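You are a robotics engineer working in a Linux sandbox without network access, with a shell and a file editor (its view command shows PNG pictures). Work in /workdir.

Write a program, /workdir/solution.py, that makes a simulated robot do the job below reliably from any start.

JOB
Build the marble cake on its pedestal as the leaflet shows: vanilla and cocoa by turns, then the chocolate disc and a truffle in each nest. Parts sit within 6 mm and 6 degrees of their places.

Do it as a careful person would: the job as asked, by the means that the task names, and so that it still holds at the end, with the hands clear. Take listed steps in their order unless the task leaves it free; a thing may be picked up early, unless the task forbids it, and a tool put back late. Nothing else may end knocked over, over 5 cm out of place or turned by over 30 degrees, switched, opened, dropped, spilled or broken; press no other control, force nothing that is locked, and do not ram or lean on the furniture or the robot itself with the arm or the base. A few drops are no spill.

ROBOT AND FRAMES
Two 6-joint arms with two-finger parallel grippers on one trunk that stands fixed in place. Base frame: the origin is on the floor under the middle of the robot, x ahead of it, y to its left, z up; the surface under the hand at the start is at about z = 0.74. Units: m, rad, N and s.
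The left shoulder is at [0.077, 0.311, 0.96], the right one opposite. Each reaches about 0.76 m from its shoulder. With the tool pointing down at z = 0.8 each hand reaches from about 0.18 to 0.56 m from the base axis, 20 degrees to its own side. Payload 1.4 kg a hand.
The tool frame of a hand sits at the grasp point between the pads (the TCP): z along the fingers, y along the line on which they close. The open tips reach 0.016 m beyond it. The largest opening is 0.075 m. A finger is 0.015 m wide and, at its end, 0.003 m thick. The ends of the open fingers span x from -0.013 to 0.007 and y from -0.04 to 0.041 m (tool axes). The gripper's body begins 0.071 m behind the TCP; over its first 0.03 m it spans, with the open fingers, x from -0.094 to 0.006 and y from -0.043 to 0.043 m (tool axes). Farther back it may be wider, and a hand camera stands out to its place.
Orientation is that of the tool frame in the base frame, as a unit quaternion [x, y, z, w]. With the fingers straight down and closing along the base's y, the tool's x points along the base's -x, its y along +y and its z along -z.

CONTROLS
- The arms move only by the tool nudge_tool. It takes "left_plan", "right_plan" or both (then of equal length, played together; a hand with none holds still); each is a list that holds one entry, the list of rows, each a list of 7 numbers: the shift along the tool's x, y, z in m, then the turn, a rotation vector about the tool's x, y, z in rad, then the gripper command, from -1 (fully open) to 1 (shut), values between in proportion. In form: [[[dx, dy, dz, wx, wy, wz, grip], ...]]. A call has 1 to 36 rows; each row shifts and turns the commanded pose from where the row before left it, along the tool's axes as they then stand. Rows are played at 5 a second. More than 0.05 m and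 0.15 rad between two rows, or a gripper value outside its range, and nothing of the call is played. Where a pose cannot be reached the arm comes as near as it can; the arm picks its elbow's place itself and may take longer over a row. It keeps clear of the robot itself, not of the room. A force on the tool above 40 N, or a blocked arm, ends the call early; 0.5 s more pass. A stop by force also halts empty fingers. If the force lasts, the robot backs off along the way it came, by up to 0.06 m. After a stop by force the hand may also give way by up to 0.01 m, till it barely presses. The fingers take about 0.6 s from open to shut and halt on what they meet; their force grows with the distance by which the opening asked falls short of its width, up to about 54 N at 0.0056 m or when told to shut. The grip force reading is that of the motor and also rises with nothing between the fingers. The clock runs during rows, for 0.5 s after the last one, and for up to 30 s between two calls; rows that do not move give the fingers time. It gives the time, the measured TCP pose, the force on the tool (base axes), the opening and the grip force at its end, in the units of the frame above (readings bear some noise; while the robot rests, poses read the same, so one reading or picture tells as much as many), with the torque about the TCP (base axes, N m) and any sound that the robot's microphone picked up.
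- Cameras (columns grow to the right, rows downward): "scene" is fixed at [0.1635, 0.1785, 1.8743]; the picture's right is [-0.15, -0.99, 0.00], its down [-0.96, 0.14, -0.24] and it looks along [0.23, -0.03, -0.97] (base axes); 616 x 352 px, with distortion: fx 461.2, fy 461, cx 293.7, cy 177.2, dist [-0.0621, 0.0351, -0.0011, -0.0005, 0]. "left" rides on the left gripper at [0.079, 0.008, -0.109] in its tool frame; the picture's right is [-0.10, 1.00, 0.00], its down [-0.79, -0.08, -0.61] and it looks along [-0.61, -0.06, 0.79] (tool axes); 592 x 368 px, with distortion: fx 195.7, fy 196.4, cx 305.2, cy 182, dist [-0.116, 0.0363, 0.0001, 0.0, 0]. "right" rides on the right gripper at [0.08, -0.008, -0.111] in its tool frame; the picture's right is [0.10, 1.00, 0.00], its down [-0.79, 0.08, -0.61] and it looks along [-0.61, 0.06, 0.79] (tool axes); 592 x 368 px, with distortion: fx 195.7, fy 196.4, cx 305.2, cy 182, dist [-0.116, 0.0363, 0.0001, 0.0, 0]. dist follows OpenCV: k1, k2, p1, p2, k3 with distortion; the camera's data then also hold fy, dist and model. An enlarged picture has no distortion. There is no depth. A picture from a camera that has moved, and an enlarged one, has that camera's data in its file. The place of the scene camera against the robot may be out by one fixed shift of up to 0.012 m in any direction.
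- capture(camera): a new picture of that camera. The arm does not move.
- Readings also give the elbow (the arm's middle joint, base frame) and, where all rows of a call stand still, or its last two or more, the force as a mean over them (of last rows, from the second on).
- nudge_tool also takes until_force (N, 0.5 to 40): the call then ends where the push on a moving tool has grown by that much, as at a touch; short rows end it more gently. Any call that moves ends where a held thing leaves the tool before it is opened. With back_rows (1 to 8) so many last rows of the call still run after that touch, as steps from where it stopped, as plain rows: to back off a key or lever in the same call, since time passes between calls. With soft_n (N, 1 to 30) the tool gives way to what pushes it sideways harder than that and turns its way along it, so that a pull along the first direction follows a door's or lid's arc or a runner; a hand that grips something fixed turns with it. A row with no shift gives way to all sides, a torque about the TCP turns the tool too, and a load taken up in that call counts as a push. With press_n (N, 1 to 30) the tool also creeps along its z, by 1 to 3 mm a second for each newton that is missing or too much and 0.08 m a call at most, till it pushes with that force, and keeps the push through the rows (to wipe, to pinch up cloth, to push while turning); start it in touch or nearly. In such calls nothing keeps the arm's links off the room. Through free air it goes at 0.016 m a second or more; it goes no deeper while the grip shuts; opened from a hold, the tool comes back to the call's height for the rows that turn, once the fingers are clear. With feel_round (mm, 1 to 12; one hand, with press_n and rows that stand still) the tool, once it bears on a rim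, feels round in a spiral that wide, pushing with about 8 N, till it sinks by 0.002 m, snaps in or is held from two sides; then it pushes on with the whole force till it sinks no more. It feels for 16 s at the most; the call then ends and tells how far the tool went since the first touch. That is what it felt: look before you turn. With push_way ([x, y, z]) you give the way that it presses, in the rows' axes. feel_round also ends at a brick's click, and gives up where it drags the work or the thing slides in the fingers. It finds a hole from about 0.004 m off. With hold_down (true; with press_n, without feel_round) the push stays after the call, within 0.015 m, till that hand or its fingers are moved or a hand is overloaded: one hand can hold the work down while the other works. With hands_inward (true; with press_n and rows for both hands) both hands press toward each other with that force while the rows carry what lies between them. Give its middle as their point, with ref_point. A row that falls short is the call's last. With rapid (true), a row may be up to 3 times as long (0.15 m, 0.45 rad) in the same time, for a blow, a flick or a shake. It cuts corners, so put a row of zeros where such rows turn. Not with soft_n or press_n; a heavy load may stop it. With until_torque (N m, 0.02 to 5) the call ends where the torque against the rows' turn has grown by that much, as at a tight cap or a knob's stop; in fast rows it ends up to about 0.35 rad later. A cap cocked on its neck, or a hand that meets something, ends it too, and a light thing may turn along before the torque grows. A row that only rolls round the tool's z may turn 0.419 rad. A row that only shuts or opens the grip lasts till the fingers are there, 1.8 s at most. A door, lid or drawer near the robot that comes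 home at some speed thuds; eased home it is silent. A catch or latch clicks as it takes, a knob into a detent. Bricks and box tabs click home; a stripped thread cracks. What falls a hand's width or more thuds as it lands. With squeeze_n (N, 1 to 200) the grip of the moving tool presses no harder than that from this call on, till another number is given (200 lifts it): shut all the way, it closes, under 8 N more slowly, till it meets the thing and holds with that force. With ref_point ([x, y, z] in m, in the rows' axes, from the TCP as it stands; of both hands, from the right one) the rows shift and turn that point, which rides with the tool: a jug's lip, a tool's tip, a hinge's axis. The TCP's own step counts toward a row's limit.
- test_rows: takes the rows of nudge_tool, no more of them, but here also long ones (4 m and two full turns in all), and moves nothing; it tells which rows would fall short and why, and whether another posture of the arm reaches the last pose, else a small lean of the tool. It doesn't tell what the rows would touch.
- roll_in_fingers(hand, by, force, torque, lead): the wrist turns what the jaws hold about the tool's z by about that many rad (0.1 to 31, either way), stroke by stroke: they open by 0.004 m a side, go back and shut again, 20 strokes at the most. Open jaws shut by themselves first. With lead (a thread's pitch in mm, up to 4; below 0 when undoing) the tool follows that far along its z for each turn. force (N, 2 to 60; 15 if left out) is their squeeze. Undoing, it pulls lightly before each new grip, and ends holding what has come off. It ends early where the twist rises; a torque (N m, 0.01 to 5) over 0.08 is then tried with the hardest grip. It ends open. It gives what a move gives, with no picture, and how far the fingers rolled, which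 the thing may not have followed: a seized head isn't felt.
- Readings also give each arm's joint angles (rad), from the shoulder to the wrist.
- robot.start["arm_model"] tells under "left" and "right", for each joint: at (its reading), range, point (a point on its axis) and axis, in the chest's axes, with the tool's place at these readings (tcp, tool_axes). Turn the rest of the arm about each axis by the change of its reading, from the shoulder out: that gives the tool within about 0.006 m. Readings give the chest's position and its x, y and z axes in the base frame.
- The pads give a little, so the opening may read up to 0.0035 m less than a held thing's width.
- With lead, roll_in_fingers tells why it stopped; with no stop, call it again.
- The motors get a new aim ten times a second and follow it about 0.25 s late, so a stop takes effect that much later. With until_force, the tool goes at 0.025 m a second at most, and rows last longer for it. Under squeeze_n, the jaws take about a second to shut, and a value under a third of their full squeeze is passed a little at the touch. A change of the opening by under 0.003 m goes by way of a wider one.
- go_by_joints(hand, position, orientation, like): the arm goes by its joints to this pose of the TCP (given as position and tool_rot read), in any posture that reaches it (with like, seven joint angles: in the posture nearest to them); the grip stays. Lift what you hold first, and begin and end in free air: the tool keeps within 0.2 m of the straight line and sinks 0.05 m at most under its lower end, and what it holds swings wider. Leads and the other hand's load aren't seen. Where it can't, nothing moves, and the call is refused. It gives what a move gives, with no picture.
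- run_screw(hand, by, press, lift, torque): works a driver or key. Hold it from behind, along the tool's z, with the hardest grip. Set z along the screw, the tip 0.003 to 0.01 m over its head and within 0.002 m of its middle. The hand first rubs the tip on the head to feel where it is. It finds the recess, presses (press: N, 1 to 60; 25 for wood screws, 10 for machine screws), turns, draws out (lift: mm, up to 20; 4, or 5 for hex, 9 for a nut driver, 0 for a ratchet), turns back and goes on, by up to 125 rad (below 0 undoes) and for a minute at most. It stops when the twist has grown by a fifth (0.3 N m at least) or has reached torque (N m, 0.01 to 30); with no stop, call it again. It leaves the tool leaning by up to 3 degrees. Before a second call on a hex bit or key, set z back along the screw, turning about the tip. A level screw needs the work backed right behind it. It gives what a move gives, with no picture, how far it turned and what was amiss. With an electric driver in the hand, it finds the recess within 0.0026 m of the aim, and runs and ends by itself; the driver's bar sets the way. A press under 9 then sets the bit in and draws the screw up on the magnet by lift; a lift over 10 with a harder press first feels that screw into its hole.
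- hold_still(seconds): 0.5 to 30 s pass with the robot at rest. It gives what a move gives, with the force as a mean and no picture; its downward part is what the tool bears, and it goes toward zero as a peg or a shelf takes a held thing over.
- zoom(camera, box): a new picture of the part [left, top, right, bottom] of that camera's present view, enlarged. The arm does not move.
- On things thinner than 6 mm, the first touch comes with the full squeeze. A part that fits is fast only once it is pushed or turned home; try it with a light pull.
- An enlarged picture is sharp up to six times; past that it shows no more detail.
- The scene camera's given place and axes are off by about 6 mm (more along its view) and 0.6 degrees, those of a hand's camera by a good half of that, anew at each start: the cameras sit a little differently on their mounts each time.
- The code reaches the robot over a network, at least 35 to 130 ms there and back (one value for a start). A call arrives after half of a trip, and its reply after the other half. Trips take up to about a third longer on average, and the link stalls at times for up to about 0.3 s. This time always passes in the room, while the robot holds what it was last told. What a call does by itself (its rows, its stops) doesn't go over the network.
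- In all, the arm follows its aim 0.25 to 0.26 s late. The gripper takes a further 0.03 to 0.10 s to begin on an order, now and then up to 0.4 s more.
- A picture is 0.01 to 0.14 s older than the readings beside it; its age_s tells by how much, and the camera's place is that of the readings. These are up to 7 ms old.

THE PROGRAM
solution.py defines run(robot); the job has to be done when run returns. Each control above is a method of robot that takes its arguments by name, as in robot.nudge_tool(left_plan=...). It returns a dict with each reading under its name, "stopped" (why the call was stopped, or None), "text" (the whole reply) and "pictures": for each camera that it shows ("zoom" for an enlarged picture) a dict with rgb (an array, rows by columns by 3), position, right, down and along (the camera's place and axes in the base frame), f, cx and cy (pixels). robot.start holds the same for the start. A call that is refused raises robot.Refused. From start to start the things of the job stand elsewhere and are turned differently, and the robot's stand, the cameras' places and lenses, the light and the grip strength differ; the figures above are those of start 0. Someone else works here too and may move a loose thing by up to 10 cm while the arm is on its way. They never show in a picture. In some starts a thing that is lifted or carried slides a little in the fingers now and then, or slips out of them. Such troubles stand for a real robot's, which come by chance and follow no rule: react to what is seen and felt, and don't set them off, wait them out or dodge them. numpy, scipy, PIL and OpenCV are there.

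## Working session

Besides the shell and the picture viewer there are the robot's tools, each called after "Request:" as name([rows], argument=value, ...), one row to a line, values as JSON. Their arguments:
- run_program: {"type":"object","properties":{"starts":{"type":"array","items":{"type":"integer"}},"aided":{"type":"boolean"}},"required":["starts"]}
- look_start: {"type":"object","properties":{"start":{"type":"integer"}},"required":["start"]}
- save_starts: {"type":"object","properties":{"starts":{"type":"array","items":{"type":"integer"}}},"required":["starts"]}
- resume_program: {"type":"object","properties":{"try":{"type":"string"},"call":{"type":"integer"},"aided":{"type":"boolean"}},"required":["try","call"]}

Start 0 reads:
time: 0.0
left_position: [0.2677, 0.4584, 0.9694]
left_tool_rot: [-0.007, 1.0, -0.001, -0.004]
left_force: [-0.6, -0.6, -0.4]
left_ft_torque: [-0.01, 0.03, -0.01]
left_opening: 0.0752
left_grip_force: 0.0
left_joint angles: [-0.56, 0.105, 0.0, 1.758, 1.286, 1.574, -0.548]
left_elbow: [0.1004, 0.3259, 1.2231]
right_position: [0.2925, -0.1596, 1.0208]
right_tool_rot: [-0.003, 1.0, 0.004, -0.004]
right_force: [-0.1, -1.3, -0.6]
right_ft_torque: [0.03, 0.0, -0.02]
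right_opening: 0.0747
right_grip_force: 0.2
right_joint angles: [0.464, 0.157, 0.0, 1.494, 1.492, 1.56, 0.457]
right_elbow: [0.1137, -0.2755, 1.2225]
chest position: [-0.0001, 0.0001, 0.9601]
chest axes: [[1.0, 0.0004, 0.0], [-0.0004, 1.0, 0.0], [0.0, 0.0, 1.0]]
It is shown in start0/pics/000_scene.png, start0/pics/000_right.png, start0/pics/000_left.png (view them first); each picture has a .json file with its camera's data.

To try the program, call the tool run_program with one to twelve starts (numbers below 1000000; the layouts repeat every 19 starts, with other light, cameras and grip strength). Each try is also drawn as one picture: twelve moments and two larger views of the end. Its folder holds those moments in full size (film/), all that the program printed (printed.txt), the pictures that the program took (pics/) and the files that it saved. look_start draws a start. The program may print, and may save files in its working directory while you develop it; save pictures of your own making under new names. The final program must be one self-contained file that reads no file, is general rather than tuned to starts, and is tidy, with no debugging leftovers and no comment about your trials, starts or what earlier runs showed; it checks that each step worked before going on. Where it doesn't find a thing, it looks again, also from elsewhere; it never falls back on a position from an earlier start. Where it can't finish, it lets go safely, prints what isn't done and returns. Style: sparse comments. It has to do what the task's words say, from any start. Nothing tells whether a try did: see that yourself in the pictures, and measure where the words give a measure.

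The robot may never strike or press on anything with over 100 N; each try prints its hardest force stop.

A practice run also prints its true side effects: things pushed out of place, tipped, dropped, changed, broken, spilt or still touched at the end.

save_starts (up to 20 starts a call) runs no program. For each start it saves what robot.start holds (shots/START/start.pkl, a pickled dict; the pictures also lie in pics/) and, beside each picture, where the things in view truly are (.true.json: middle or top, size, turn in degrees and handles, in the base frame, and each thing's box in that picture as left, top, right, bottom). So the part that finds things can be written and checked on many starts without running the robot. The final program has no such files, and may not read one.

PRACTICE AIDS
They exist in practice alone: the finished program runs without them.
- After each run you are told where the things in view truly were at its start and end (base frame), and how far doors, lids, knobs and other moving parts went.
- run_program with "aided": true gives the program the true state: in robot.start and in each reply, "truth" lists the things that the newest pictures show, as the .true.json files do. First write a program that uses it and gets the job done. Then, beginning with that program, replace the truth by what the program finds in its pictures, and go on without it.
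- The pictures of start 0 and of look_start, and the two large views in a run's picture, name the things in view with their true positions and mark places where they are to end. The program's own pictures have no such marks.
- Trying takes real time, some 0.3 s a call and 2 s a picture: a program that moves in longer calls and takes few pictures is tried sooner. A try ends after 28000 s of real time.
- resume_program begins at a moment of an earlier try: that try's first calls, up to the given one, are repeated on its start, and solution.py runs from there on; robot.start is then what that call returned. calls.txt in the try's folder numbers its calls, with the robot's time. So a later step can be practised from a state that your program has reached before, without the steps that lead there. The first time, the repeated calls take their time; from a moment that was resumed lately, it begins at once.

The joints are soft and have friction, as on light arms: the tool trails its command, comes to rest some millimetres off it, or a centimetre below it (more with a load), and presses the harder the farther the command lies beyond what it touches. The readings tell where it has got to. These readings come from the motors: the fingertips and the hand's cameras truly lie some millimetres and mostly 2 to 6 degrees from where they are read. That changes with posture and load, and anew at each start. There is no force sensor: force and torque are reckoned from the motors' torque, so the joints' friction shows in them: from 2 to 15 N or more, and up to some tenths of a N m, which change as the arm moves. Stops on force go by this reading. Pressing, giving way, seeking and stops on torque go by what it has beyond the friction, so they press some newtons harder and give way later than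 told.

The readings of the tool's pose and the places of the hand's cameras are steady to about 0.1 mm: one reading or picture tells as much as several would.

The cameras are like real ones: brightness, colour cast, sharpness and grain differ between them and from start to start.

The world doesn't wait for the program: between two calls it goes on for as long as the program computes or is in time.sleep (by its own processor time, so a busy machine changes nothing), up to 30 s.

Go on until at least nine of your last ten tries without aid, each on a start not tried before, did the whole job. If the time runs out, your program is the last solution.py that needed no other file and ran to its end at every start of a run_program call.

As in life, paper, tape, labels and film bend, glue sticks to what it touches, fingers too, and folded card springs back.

```bash
cd /workdir; ls -laR . | head -50; cat start0/pics/*.json; nproc; free -g
```

```text
.:
total 16
drwxr-xr-x  4 agent agent 4096 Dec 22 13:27 .
drwxr-xr-x 22 root  root  4096 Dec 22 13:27 ..
drwxr-xr-x  2 agent agent 4096 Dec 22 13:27 pics
drwxr-xr-x  3 agent agent 4096 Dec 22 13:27 start0

./pics:
total 8
drwxr-xr-x 2 agent agent 4096 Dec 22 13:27 .
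drwxr-xr-x 4 agent agent 4096 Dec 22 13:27 ..

./start0:
total 12
drwxr-xr-x 3 agent agent 4096 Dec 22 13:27 .
drwxr-xr-x 4 agent agent 4096 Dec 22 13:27 ..
drwxr-xr-x 2 agent agent 4096 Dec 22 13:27 pics

./start0/pics:
total 928
drwxr-xr-x 2 agent agent   4096 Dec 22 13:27 .
drwxr-xr-x 3 agent agent   4096 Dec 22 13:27 ..
-rw-r--r-- 1 agent agent    274 Jan  1  1970 000_left.json
-rw-r--r-- 1 agent agent 293425 Jan  1  1970 000_left.png
-rw-r--r-- 1 agent agent    271 Jan  1  1970 000_right.json
-rw-r--r-- 1 agent agent 299728 Jan  1  1970 000_right.png
-rw-r--r-- 1 agent agent    279 Jan  1  1970 000_scene.json
-rw-r--r-- 1 agent agent 327879 Jan  1  1970 000_scene.png
{"position": [0.1899, 0.4649, 1.0787], "right": [0.0831, 0.9965, -0.0031], "down": [0.7932, -0.0642, 0.6057], "along": [0.6034, -0.0527, -0.7957], "f": 195.7, "cx": 305.2, "cy": 182.0, "fy": 196.4, "dist": [-0.116, 0.0363, 0.0001, 0.0, 0], "model": "radial", "age_s": 0.074}{"position": [0.213, -0.169, 1.1323], "right": [-0.1061, 0.9943, 0.0084], "down": [0.7904, 0.0791, 0.6074], "along": [0.6033, 0.0711, -0.7944], "f": 195.7, "cx": 305.2, "cy": 182.0, "fy": 196.4, "dist": [-0.116, 0.0363, 0.0001, 0.0, 0], "model": "radial", "age_s": 0.099}{"position": [0.1635, 0.1785, 1.8743], "right": [-0.1455, -0.9894, 0.0], "down": [-0.9614, 0.1414, -0.2362], "along": [0.2337, -0.0344, -0.9717], "f": 461.2, "cx": 293.7, "cy": 177.2, "fy": 461.0, "dist": [-0.0621, 0.0351, -0.0011, -0.0005, 0], "model": "radial", "age_s": 0.075}2
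               total        used        free      shared  buff/cache   available
Mem:               3           0           3           0           0           3
Swap:              0           0           0
```

View /workdir/start0/pics/000_scene.png

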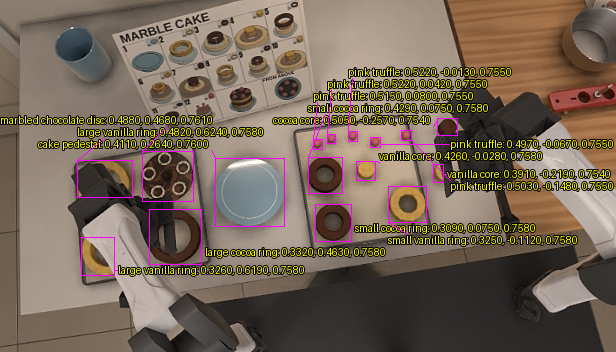

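View /workdir/start0/pics/000_right.png

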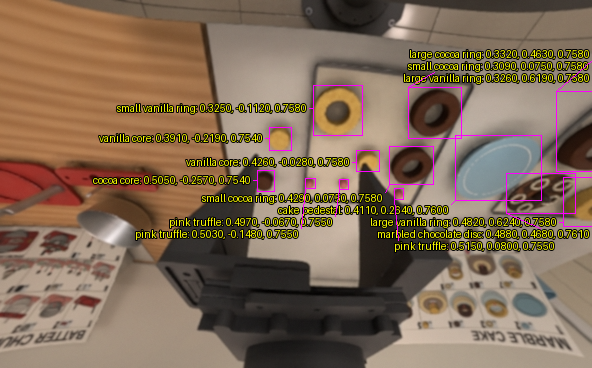

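View /workdir/start0/pics/000_left.png

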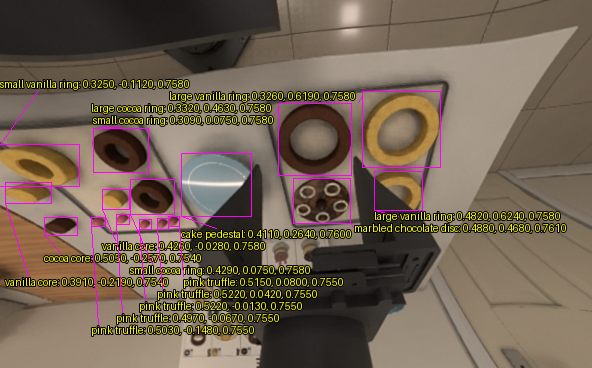

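Request:
save_starts(starts=[0,1,2,3,4,5,6,7,8,9,10,11,12,13,14,15,16,17,18])

```text
shots/0: start.pkl, pics/000_scene.true.json, pics/000_right.true.json, pics/000_left.true.json
shots/1: start.pkl, pics/000_scene.true.json, pics/000_right.true.json, pics/000_left.true.json
shots/2: start.pkl, pics/000_scene.true.json, pics/000_right.true.json, pics/000_left.true.json
shots/3: start.pkl, pics/000_scene.true.json, pics/000_right.true.json, pics/000_left.true.json
shots/4: start.pkl, pics/000_scene.true.json, pics/000_right.true.json, pics/000_left.true.json
shots/5: start.pkl, pics/000_scene.true.json, pics/000_right.true.json, pics/000_left.true.json
shots/6: start.pkl, pics/000_scene.true.json, pics/000_right.true.json, pics/000_left.true.json
shots/7: start.pkl, pics/000_scene.true.json, pics/000_right.true.json, pics/000_left.true.json
shots/8: start.pkl, pics/000_scene.true.json, pics/000_right.true.json, pics/000_left.true.json
shots/9: start.pkl, pics/000_scene.true.json, pics/000_right.true.json, pics/000_left.true.json
shots/10: start.pkl, pics/000_scene.true.json, pics/000_right.true.json, pics/000_left.true.json
shots/11: start.pkl, pics/000_scene.true.json, pics/000_right.true.json, pics/000_left.true.json
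shots/12: start.pkl, pics/000_scene.true.json, pics/000_right.true.json, pics/000_left.true.json
shots/13: start.pkl, pics/000_scene.true.json, pics/000_right.true.json, pics/000_left.true.json
shots/14: start.pkl, pics/000_scene.true.json, pics/000_right.true.json, pics/000_left.true.json
shots/15: start.pkl, pics/000_scene.true.json, pics/000_right.true.json, pics/000_left.true.json
shots/16: start.pkl, pics/000_scene.true.json, pics/000_right.true.json, pics/000_left.true.json
shots/17: start.pkl, pics/000_scene.true.json, pics/000_right.true.json, pics/000_left.true.json
shots/18: start.pkl, pics/000_scene.true.json, pics/000_right.true.json, pics/000_left.true.json
```

```bash
cd /workdir; cat > solution.py <<'E'
import numpy as np
def run(robot):
    print(robot.start['text'])
    print({k:v for k,v in robot.start.items() if k not in('pictures','text')})
    for box in ([100,0,330,135],[110,10,220,75],[210,0,320,65],[120,60,230,130],[215,50,325,120],[60,130,300,300],[290,100,480,260]):
        r=robot.zoom(camera='scene',box=box)
        print(r['text'])
        p=r['pictures']['zoom']
        print({k:(v if k!='rgb' else v.shape) for k,v in p.items()})
E
```

```text
(no output)
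```

Request:
run_program(starts=[0], aided=true)

```text
start 0: the program ran to its end; ended at 1 s after 7 calls; force stops 0; side effects: none; picture: runs/002_start0/film.png
truly, at the start (base frame, m): cake pedestal middle [0.411, 0.264, 0.76], turned -86.0 degrees; large vanilla ring middle [0.326, 0.619, 0.758], turned -88.0 degrees; small cocoa ring middle [0.309, 0.075, 0.758], turned -90.0 degrees; vanilla core middle [0.426, -0.028, 0.758], turned -90.0 degrees; large cocoa ring middle [0.332, 0.463, 0.758], turned -88.0 degrees; small vanilla ring middle [0.325, -0.112, 0.758], turned -21.0 degrees; cocoa core middle [0.505, -0.257, 0.754], turned 73.0 degrees; large vanilla ring middle [0.482, 0.624, 0.758], turned -88.0 degrees; small cocoa ring middle [0.429, 0.075, 0.758], turned -90.0 degrees; vanilla core middle [0.391, -0.219, 0.754], turned -15.0 degrees; marbled chocolate disc middle [0.488, 0.468, 0.761], turned -88.0 degrees; pink truffle middle [0.515, 0.08, 0.755], turned -76.0 degrees; pink truffle middle [0.522, 0.042, 0.755], turned -90.0 degrees; pink truffle middle [0.522, -0.013, 0.755], turned -90.0 degrees; pink truffle middle [0.497, -0.067, 0.755], turned 140.0 degrees; pink truffle middle [0.503, -0.148, 0.755], turned 176.0 degrees
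truly, at the end (base frame, m): cake pedestal middle [0.411, 0.264, 0.76], turned -86.0 degrees; large vanilla ring middle [0.326, 0.619, 0.758], turned -88.0 degrees; small cocoa ring middle [0.309, 0.075, 0.758], turned -90.0 degrees; vanilla core middle [0.426, -0.028, 0.758], turned -90.0 degrees; large cocoa ring middle [0.332, 0.463, 0.758], turned -88.0 degrees; small vanilla ring middle [0.325, -0.112, 0.758], turned -21.0 degrees; cocoa core middle [0.505, -0.257, 0.754], turned 73.0 degrees; large vanilla ring middle [0.482, 0.624, 0.758], turned -88.0 degrees; small cocoa ring middle [0.429, 0.075, 0.758], turned -90.0 degrees; vanilla core middle [0.391, -0.219, 0.754], turned -15.0 degrees; marbled chocolate disc middle [0.488, 0.468, 0.761], turned -88.0 degrees; pink truffle middle [0.515, 0.08, 0.755], turned -76.0 degrees; pink truffle middle [0.522, 0.042, 0.755], turned -90.0 degrees; pink truffle middle [0.522, -0.013, 0.755], turned -90.0 degrees; pink truffle middle [0.497, -0.067, 0.755], turned 140.0 degrees; pink truffle middle [0.503, -0.148, 0.755], turned 176.0 degrees
73, -0.1607, 0.1914]], 'axis': [[0.0, 0.0, 1.0], [-0.4477, 0.8942, 0.0], [0.0, 0.0, 0.0], [-0.4477, 0.8942, 0.0], [-0.4477, 0.8942, 0.0], [-0.8942, -0.4477, 0.0023], [-0.0071, 0.009, -0.9999]], 'slides': [False, False, False, False, False, False, False], 'tcp': [0.2923, -0.1599, 0.0608], 'tool_axes': [[-1.0, -0.0072, 0.007], [-0.0071, 0.9999, 0.0091], [-0.0071, 0.009, -0.9999]]}}}
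2.56 times; it has an f, cx and cy of its own
{'position': array([0.1635, 0.1785, 1.8743]), 'right': array([-0.1455, -0.9894,  0.    ]), 'down': array([-0.9614,  0.1414, -0.2362]), 'along': array([ 0.2337, -0.0344, -0.9717]), 'f': 1182.8, 'cx': 513.2, 'cy': 461.3, 'age_s': 0.098, 'rgb': (353, 616, 3)}
5.27 times; it has an f, cx and cy of its own
{'position': array([0.1635, 0.1785, 1.8743]), 'right': array([-0.1455, -0.9894,  0.    ]), 'down': array([-0.9614,  0.1414, -0.2362]), 'along': array([ 0.2337, -0.0344, -0.9717]), 'f': 2430.2, 'cx': 993.4, 'cy': 893.2, 'age_s': 0.071, 'rgb': (353, 616, 3)}
5.32 times; it has an f, cx and cy of its own
{'position': array([0.1635, 0.1785, 1.8743]), 'right': array([-0.1455, -0.9894,  0.    ]), 'down': array([-0.9614,  0.1414, -0.2362]), 'along': array([ 0.2337, -0.0344, -0.9717]), 'f': 2455.7, 'cx': 462.1, 'cy': 952.1, 'age_s': 0.091, 'rgb': (353, 616, 3)}
4.96 times; it has an f, cx and cy of its own
{'position': array([0.1635, 0.1785, 1.8743]), 'right': array([-0.1455, -0.9894,  0.    ]), 'down': array([-0.9614,  0.1414, -0.2362]), 'along': array([ 0.2337, -0.0344, -0.9717]), 'f': 2287.5, 'cx': 901.4, 'cy': 587.1, 'age_s': 0.077, 'rgb': (353, 616, 3)}
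5.00 times; it has an f, cx and cy of its own
{'position': array([0.1635, 0.1785, 1.8743]), 'right': array([-0.1455, -0.9894,  0.    ]), 'down': array([-0.9614,  0.1414, -0.2362]), 'along': array([ 0.2337, -0.0344, -0.9717]), 'f': 2304.5, 'cx': 426.8, 'cy': 638.8, 'age_s': 0.074, 'rgb': (353, 616, 3)}
2.04 times; it has an f, cx and cy of its own
{'position': array([0.1635, 0.1785, 1.8743]), 'right': array([-0.1455, -0.9894,  0.    ]), 'down': array([-0.9614,  0.1414, -0.2362]), 'along': array([ 0.2337, -0.0344, -0.9717]), 'f': 941.2, 'cx': 544.0, 'cy': 97.4, 'age_s': 0.07, 'rgb': (353, 616, 3)}
2.18 times; it has an f, cx and cy of its own
{'position': array([0.1635, 0.1785, 1.8743]), 'right': array([-0.1455, -0.9894,  0.    ]), 'down': array([-0.9614,  0.1414, -0.2362]), 'along': array([ 0.2337, -0.0344, -0.9717]), 'f': 1005.5, 'cx': 106.4, 'cy': 169.8, 'age_s': 0.1, 'rgb': (353, 616, 3)}
```

```bash
cd /workdir; ls -R runs | head -50; cat runs/002_start0/printed.txt | head -c 9000; echo; cat shots/0/pics/000_scene.true.json; ls -R shots/0
```

```text
runs:
002_start0

runs/002_start0:
calls.txt
film
film.png
pics
printed.txt
solution.py

runs/002_start0/film:
00_0s.png
01_0s.png
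02_0s.png
03_0s.png
04_0s.png
05_0s.png
06_1s.png
07_1s.png
08_1s.png
09_1s.png
10_1s.png
11_1s.png

runs/002_start0/pics:
000_left.json
000_left.png
000_right.json
000_right.png
000_scene.json
000_scene.png
001_zoom.json
001_zoom.png
002_zoom.json
002_zoom.png
003_zoom.json
003_zoom.png
004_zoom.json
004_zoom.png
005_zoom.json
005_zoom.png
006_zoom.json
006_zoom.png
007_zoom.json
007_zoom.png
time: 0.0
left_position: [0.2677, 0.4584, 0.9694]
left_tool_rot: [-0.007, 1.0, -0.001, -0.004]
left_force: [-0.6, -0.6, -0.4]
left_ft_torque: [-0.01, 0.03, -0.01]
left_opening: 0.0752
left_grip_force: 0.0
left_joint angles: [-0.56, 0.105, 0.0, 1.758, 1.286, 1.574, -0.548]
left_elbow: [0.1004, 0.3259, 1.2231]
right_position: [0.2925, -0.1596, 1.0208]
right_tool_rot: [-0.003, 1.0, 0.004, -0.004]
right_force: [-0.1, -1.3, -0.6]
right_ft_torque: [0.03, 0.0, -0.02]
right_opening: 0.0747
right_grip_force: 0.2
right_joint angles: [0.464, 0.157, 0.0, 1.494, 1.492, 1.56, 0.457]
right_elbow: [0.1137, -0.2755, 1.2225]
chest position: [-0.0001, 0.0001, 0.9601]
chest axes: [[1.0, 0.0004, 0.0], [-0.0004, 1.0, 0.0], [0.0, 0.0, 1.0]]
{'stopped': None, 'time': 0.0, 'left_position': [0.2677, 0.4584, 0.9694], 'left_tool_rot': [-0.007, 1.0, -0.001, -0.004], 'left_force': [-0.6, -0.6, -0.4], 'left_ft_torque': [-0.01, 0.03, -0.01], 'left_opening': 0.0752, 'left_grip_force': 0.0, 'left_joint angles': [-0.56, 0.105, 0.0, 1.758, 1.286, 1.574, -0.548], 'left_elbow': [0.1004, 0.3259, 1.2231], 'right_position': [0.2925, -0.1596, 1.0208], 'right_tool_rot': [-0.003, 1.0, 0.004, -0.004], 'right_force': [-0.1, -1.3, -0.6], 'right_ft_torque': [0.03, 0.0, -0.02], 'right_opening': 0.0747, 'right_grip_force': 0.2, 'right_joint angles': [0.464, 0.157, 0.0, 1.494, 1.492, 1.56, 0.457], 'right_elbow': [0.1137, -0.2755, 1.2225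], 'chest position': [-0.0001, 0.0001, 0.9601], 'chest axes': [[1.0, 0.0004, 0.0], [-0.0004, 1.0, 0.0], [0.0, 0.0, 1.0]], 'truth': [{'name': 'cake pedestal', 'centre': [0.411, 0.264, 0.76], 'size': [0.168, 0.168, 0.04], 'yaw': -86.0, 'tilt': 0, 'foot_top_z': [0.74, 0.78]}, {'name': 'large vanilla ring', 'centre': [0.326, 0.619, 0.758], 'size': [0.13, 0.13, 0.028], 'yaw': -88.0, 'tilt': 0, 'foot_top_z': [0.744, 0.772]}, {'name': 'small cocoa ring', 'centre': [0.309, 0.075, 0.758], 'size': [0.086, 0.086, 0.028], 'yaw': -90.0, 'tilt': 0, 'foot_top_z': [0.744, 0.772]}, {'name': 'vanilla core', 'centre': [0.426, -0.028, 0.758], 'size': [0.043, 0.043, 0.028], 'yaw': -90.0, 'tilt': 0, 'foot_top_z': [0.744, 0.772]}, {'name': 'large cocoa ring', 'centre': [0.332, 0.463, 0.758], 'size': [0.13, 0.13, 0.028], 'yaw': -88.0, 'tilt': 0, 'foot_top_z': [0.744, 0.772]}, {'name': 'small vanilla ring', 'centre': [0.325, -0.112, 0.758], 'size': [0.086, 0.086, 0.028], 'yaw': -21.0, 'tilt': 0, 'foot_top_z': [0.744, 0.772]}, {'name': 'cocoa core', 'centre': [0.505, -0.257, 0.754], 'size': [0.043, 0.043, 0.028], 'yaw': 73.0, 'tilt': 0, 'foot_top_z': [0.74, 0.768]}, {'name': 'large vanilla ring', 'centre': [0.482, 0.624, 0.758], 'size': [0.13, 0.13, 0.028], 'yaw': -88.0, 'tilt': 0, 'foot_top_z': [0.744, 0.772]}, {'name': 'small cocoa ring', 'centre': [0.429, 0.075, 0.758], 'size': [0.086, 0.086, 0.028], 'yaw': -90.0, 'tilt': 0, 'foot_top_z': [0.744, 0.772]}, {'name': 'vanilla core', 'centre': [0.391, -0.219, 0.754], 'size': [0.043, 0.043, 0.028], 'yaw': -15.0, 'tilt': 0, 'foot_top_z': [0.74, 0.768]}, {'name': 'marbled chocolate disc', 'centre': [0.488, 0.468, 0.761], 'size': [0.132, 0.132, 0.035], 'yaw': -88.0, 'tilt': 0, 'foot_top_z': [0.744, 0.779]}, {'name': 'pink truffle', 'centre': [0.515, 0.08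, 0.755], 'size': [0.022, 0.022, 0.022], 'yaw': -76.0, 'tilt': 0, 'foot_top_z': [0.744, 0.766]}, {'name': 'pink truffle', 'centre': [0.522, 0.042, 0.755], 'size': [0.022, 0.022, 0.022], 'yaw': -90.0, 'tilt': 0, 'foot_top_z': [0.744, 0.766]}, {'name': 'pink truffle', 'centre': [0.522, -0.013, 0.755], 'size': [0.022, 0.022, 0.022], 'yaw': -90.0, 'tilt': 0, 'foot_top_z': [0.744, 0.766]}, {'name': 'pink truffle', 'centre': [0.497, -0.067, 0.755], 'size': [0.022, 0.022, 0.022], 'yaw': 140.0, 'tilt': 0, 'foot_top_z': [0.744, 0.766]}, {'name': 'pink truffle', 'centre': [0.503, -0.148, 0.755], 'size': [0.022, 0.022, 0.022], 'yaw': 176.0, 'tilt': 0, 'foot_top_z': [0.744, 0.766]}], 'arm_model': {'left': {'at': [-0.5606, 0.10542, 0.0, 1.75807, 1.28613, 1.57446, -0.54786], 'range': [[-2.58309, 3.01942], [-1.53589, 2.05949], [0.0, 0.0], [0.03491, 3.05433], [-1.53589, 1.53589], [0.03491, 3.10669], [-2.05949, 2.05949]], 'point': [[0.06, 0.3, -0.0409], [0.077, 0.3106, 0.0], [0.077, 0.3106, 0.0], [0.1005, 0.3254, 0.2625], [0.3138, 0.4593, 0.2493], [0.3468, 0.48, 0.175], [0.313, 0.459, 0.14]], 'axis': [[0.0, 0.0, -1.0], [-0.5317, 0.847, 0.0], [0.0, 0.0, 0.0], [-0.5317, 0.847, 0.0], [-0.5317, 0.847, 0.0], [0.8469, 0.5316, -0.008], [0.0088, 0.0011, 1.0]], 'slides': [False, False, False, False, False, False, False], 'tcp': [0.2679, 0.4583, 0.0094], 'tool_axes': [[-0.9999, -0.0127, 0.0088], [-0.0127, 0.9999, -0.001], [-0.0088, -0.0011, -1.0]]}, 'right': {'at': [0.46426, 0.15778, 0.0, 1.494, 1.49226, 1.55963, 0.4571], 'range': [[-2.58309, 3.01942], [-1.53589, 2.05949], [0.0, 0.0], [0.03491, 3.05433], [-1.53589, 1.53589], [0.03491, 3.10669], [-2.05949, 2.05949]], 'point': [[0.06, -0.3, -0.0409], [0.0779, -0.291, 0.0], [0.0779, -0.291, 0.0], [0.1149, -0.2725, 0.2607], [0.3376, -0.161, 0.3007], [0.3728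, -0.1434, 0.2266], [0.3373, -0.1607, 0.1914]], 'axis': [[0.0, 0.0, 1.0], [-0.4477, 0.8942, 0.0], [0.0, 0.0, 0.0], [-0.4477, 0.8942, 0.0], [-0.4477, 0.8942, 0.0], [-0.8942, -0.4477, 0.0023], [-0.0071, 0.009, -0.9999]], 'slides': [False, False, False, False, False, False, False], 'tcp': [0.2923, -0.1599, 0.0608], 'tool_axes': [[-1.0, -0.0072, 0.007], [-0.0071, 0.9999, 0.0091], [-0.0071, 0.009, -0.9999]]}}}
2.56 times; it has an f, cx and cy of its own
{'position': array([0.1635, 0.1785, 1.8743]), 'right': array([-0.1455, -0.9894,  0.    ]), 'down': array([-0.9614,  0.1414, -0.2362]), 'along': array([ 0.2337, -0.0344, -0.9717]), 'f': 1182.8, 'cx': 513.2, 'cy': 461.3, 'age_s': 0.098, 'rgb': (353, 616, 3)}
5.27 times; it has an f, cx and cy of its own
{'position': array([0.1635, 0.1785, 1.8743]), 'right': array([-0.1455, -0.9894,  0.    ]), 'down': array([-0.9614,  0.1414, -0.2362]), 'along': array([ 0.2337, -0.0344, -0.9717]), 'f': 2430.2, 'cx': 993.4, 'cy': 893.2, 'age_s': 0.071, 'rgb': (353, 616, 3)}
5.32 times; it has an f, cx and cy of its own
{'position': array([0.1635, 0.1785, 1.8743]), 'right': array([-0.1455, -0.9894,  0.    ]), 'down': array([-0.9614,  0.1414, -0.2362]), 'along': array([ 0.2337, -0.0344, -0.9717]), 'f': 2455.7, 'cx': 462.1, 'cy': 952.1, 'age_s': 0.091, 'rgb': (353, 616, 3)}
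4.96 times; it has an f, cx and cy of its own
{'position': array([0.1635, 0.1785, 1.8743]), 'right': array([-0.1455, -0.9894,  0.    ]), 'down': array([-0.9614,  0.1414, -0.2362]), 'along': array([ 0.2337, -0.0344, -0.9717]), 'f': 2287.5, 'cx': 901.4, 'cy': 587.1, 'age_s': 0.077, 'rgb': (353, 616, 3)}
5.00 times; it has an f, cx and cy of its own
{'position': array([0.1635, 0.1785, 1.8743]), 'right': array([-0.1455, -0.9894,  0.    ]), 'down': array([-0.9614,  0.1414, -0.2362]), 'along': array([ 0.2337, -0.0344, -0.9717]), 'f': 2304.5, 'cx': 426.8, 'cy': 638.8, 'age_s': 0.074, 'rgb': (353, 616, 3)}
2.04 times; it has an f, cx and cy of its own
{'position': array([0.1635, 0.1785, 1.8743]), 'right': array([-0.1455, -0.9894,  0.    ]), 'down': array([-0.9614,  0.1414, -0.2362]), 'along': array([ 0.2337, -0.0344, -0.9717]), 'f': 941.2, 'cx': 544.0, 'cy': 97.4, 'age_s': 0.07, 'rgb': (353, 616, 3)}
2.18 times; it has an f, cx and cy of its own
{'position': array([0.1635, 0.1785, 1.8743]), 'right': array([-0.1455, -0.9894,  0.    ]), 'down': array([-0.9614,  0.1414, -0.2362]), 'along': array([ 0.2337, -0.0344, -0.9717]), 'f': 1005.5, 'cx': 106.4, 'cy': 169.8, 'age_s': 0.1, 'rgb': (353, 616, 3)}

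{"time_s": 0.0, "things": [{"name": "cake pedestal", "centre": [0.411, 0.264, 0.76], "size": [0.168, 0.168, 0.04], "yaw": -86.0, "tilt": 0, "foot_top_z": [0.74, 0.78], "box": [215, 158, 284, 226]}, {"name": "large vanilla ring", "centre": [0.326, 0.619, 0.758], "size": [0.13, 0.13, 0.028], "yaw": -88.0, "tilt": 0, "foot_top_z": [0.744, 0.772], "box": [81, 237, 114, 275]}, {"name": "small cocoa ring", "centre": [0.309, 0.075, 0.758], "size": [0.086, 0.086, 0.028], "yaw": -90.0, "tilt": 0, "foot_top_z": [0.744, 0.772], "box": [315, 204, 351, 241]}, {"name": "vanilla core", "centre": [0.426, -0.028, 0.758], "size": [0.043, 0.043, 0.028], "yaw": -90.0, "tilt": 0, "foot_top_z": [0.744, 0.772], "box": [356, 161, 375, 180]}, {"name": "large cocoa ring", "centre": [0.332, 0.463, 0.758], "size": [0.13, 0.13, 0.028], "yaw": -88.0, "tilt": 0, "foot_top_z": [0.744, 0.772], "box": [149, 209, 201, 264]}, {"name": "small vanilla ring", "centre": [0.325, -0.112, 0.758], "size": [0.086, 0.086, 0.028], "yaw": -21.0, "tilt": 0, "foot_top_z": [0.744, 0.772], "box": [388, 186, 426, 222]}, {"name": "cocoa core", "centre": [0.505, -0.257, 0.754], "size": [0.043, 0.043, 0.028], "yaw": 73.0, "tilt": 0, "foot_top_z": [0.74, 0.768], "box": [437, 118, 457, 135]}, {"name": "large vanilla ring", "centre": [0.482, 0.624, 0.758], "size": [0.13, 0.13, 0.028], "yaw": -88.0, "tilt": 0, "foot_top_z": [0.744, 0.772], "box": [77, 160, 132, 197]}, {"name": "small cocoa ring", "centre": [0.429, 0.075, 0.758], "size": [0.086, 0.086, 0.028], "yaw": -90.0, "tilt": 0, "foot_top_z": [0.744, 0.772], "box": [308, 157, 342, 193]}, {"name": "vanilla core", "centre": [0.391, -0.219, 0.754], "size": [0.043, 0.043, 0.028], "yaw": -15.0, "tilt": 0, "foot_top_z": [0.74, 0.768], "box": [433, 164, 443, 182]}, {"name": "marbled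 chocolate disc", "centre": [0.488, 0.468, 0.761], "size": [0.132, 0.132, 0.035], "yaw": -88.0, "tilt": 0, "foot_top_z": [0.744, 0.779], "box": [142, 151, 193, 201]}, {"name": "pink truffle", "centre": [0.515, 0.08, 0.755], "size": [0.022, 0.022, 0.022], "yaw": -76.0, "tilt": 0, "foot_top_z": [0.744, 0.766], "box": [313, 139, 322, 149]}, {"name": "pink truffle", "centre": [0.522, 0.042, 0.755], "size": [0.022, 0.022, 0.022], "yaw": -90.0, "tilt": 0, "foot_top_z": [0.744, 0.766], "box": [327, 134, 335, 143]}, {"name": "pink truffle", "centre": [0.522, -0.013, 0.755], "size": [0.022, 0.022, 0.022], "yaw": -90.0, "tilt": 0, "foot_top_z": [0.744, 0.766], "box": [348, 131, 357, 141]}, {"name": "pink truffle", "centre": [0.497, -0.067, 0.755], "size": [0.022, 0.022, 0.022], "yaw": 140.0, "tilt": 0, "foot_top_z": [0.744, 0.766], "box": [370, 137, 380, 147]}, {"name": "pink truffle", "centre": [0.503, -0.148, 0.755], "size": [0.022, 0.022, 0.022], "yaw": 176.0, "tilt": 0, "foot_top_z": [0.744, 0.766], "box": [401, 130, 411, 140]}]}shots/0:
pics
start.pkl

shots/0/pics:
000_left.json
000_left.png
000_left.true.json
000_right.json
000_right.png
000_right.true.json
000_scene.json
000_scene.png
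000_scene.true.json
```

View /workdir/runs/002_start0/film.png

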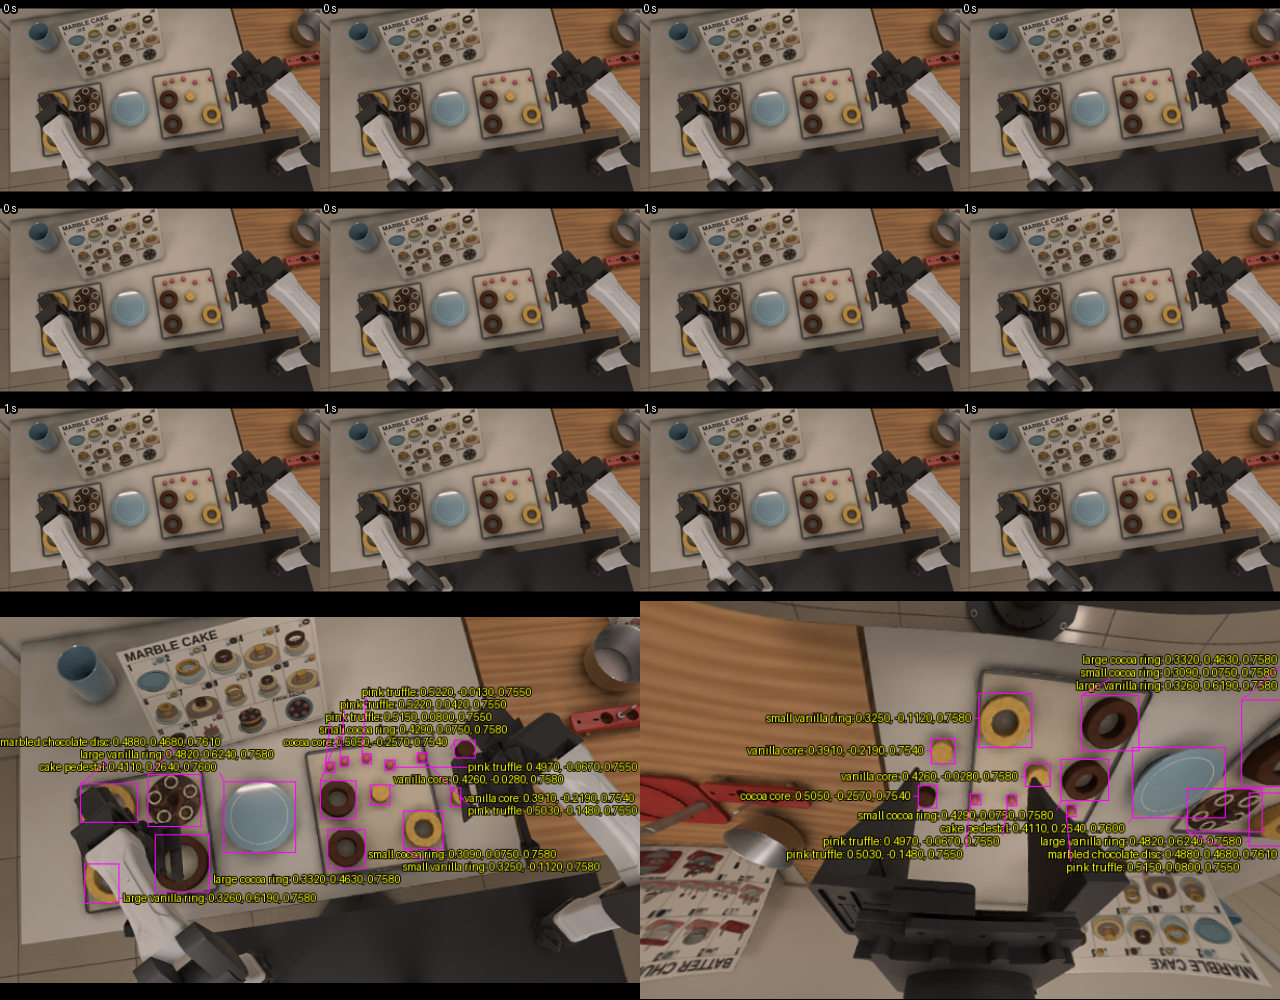

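```bash
cd /workdir; mkdir -p my; cat > my/mont.py <<'E'
import sys
from PIL import Image, ImageDraw
def mont(files,out,cols=2,scale=1.0,label=True):
    ims=[Image.open(f).convert('RGB') if isinstance(f,str) else f for f in files]
    ims=[i.resize((int(i.width*scale),int(i.height*scale)),Image.LANCZOS) for i in ims]
    w=max(i.width for i in ims);h=max(i.height for i in ims)
    rows=(len(ims)+cols-1)//cols
    M=Image.new('RGB',(w*cols,h*rows))
    for k,i in enumerate(ims):
        M.paste(i,((k%cols)*w,(k//cols)*h))
        if label and isinstance(files[k],str):
            ImageDraw.Draw(M).text(((k%cols)*w+2,(k//cols)*h+2),files[k][-34:],fill=(0,255,0))
    M.save(out)
if __name__=='__main__':
    mont(sys.argv[4:],sys.argv[1],int(sys.argv[2]),float(sys.argv[3]))
E
python my/mont.py my/a.png 2 1.3 runs/002_start0/pics/00[2-5]_zoom.png; python my/mont.py my/b.png 2 1.3 runs/002_start0/pics/00[167]_zoom.png
```

```text
(no output)
```

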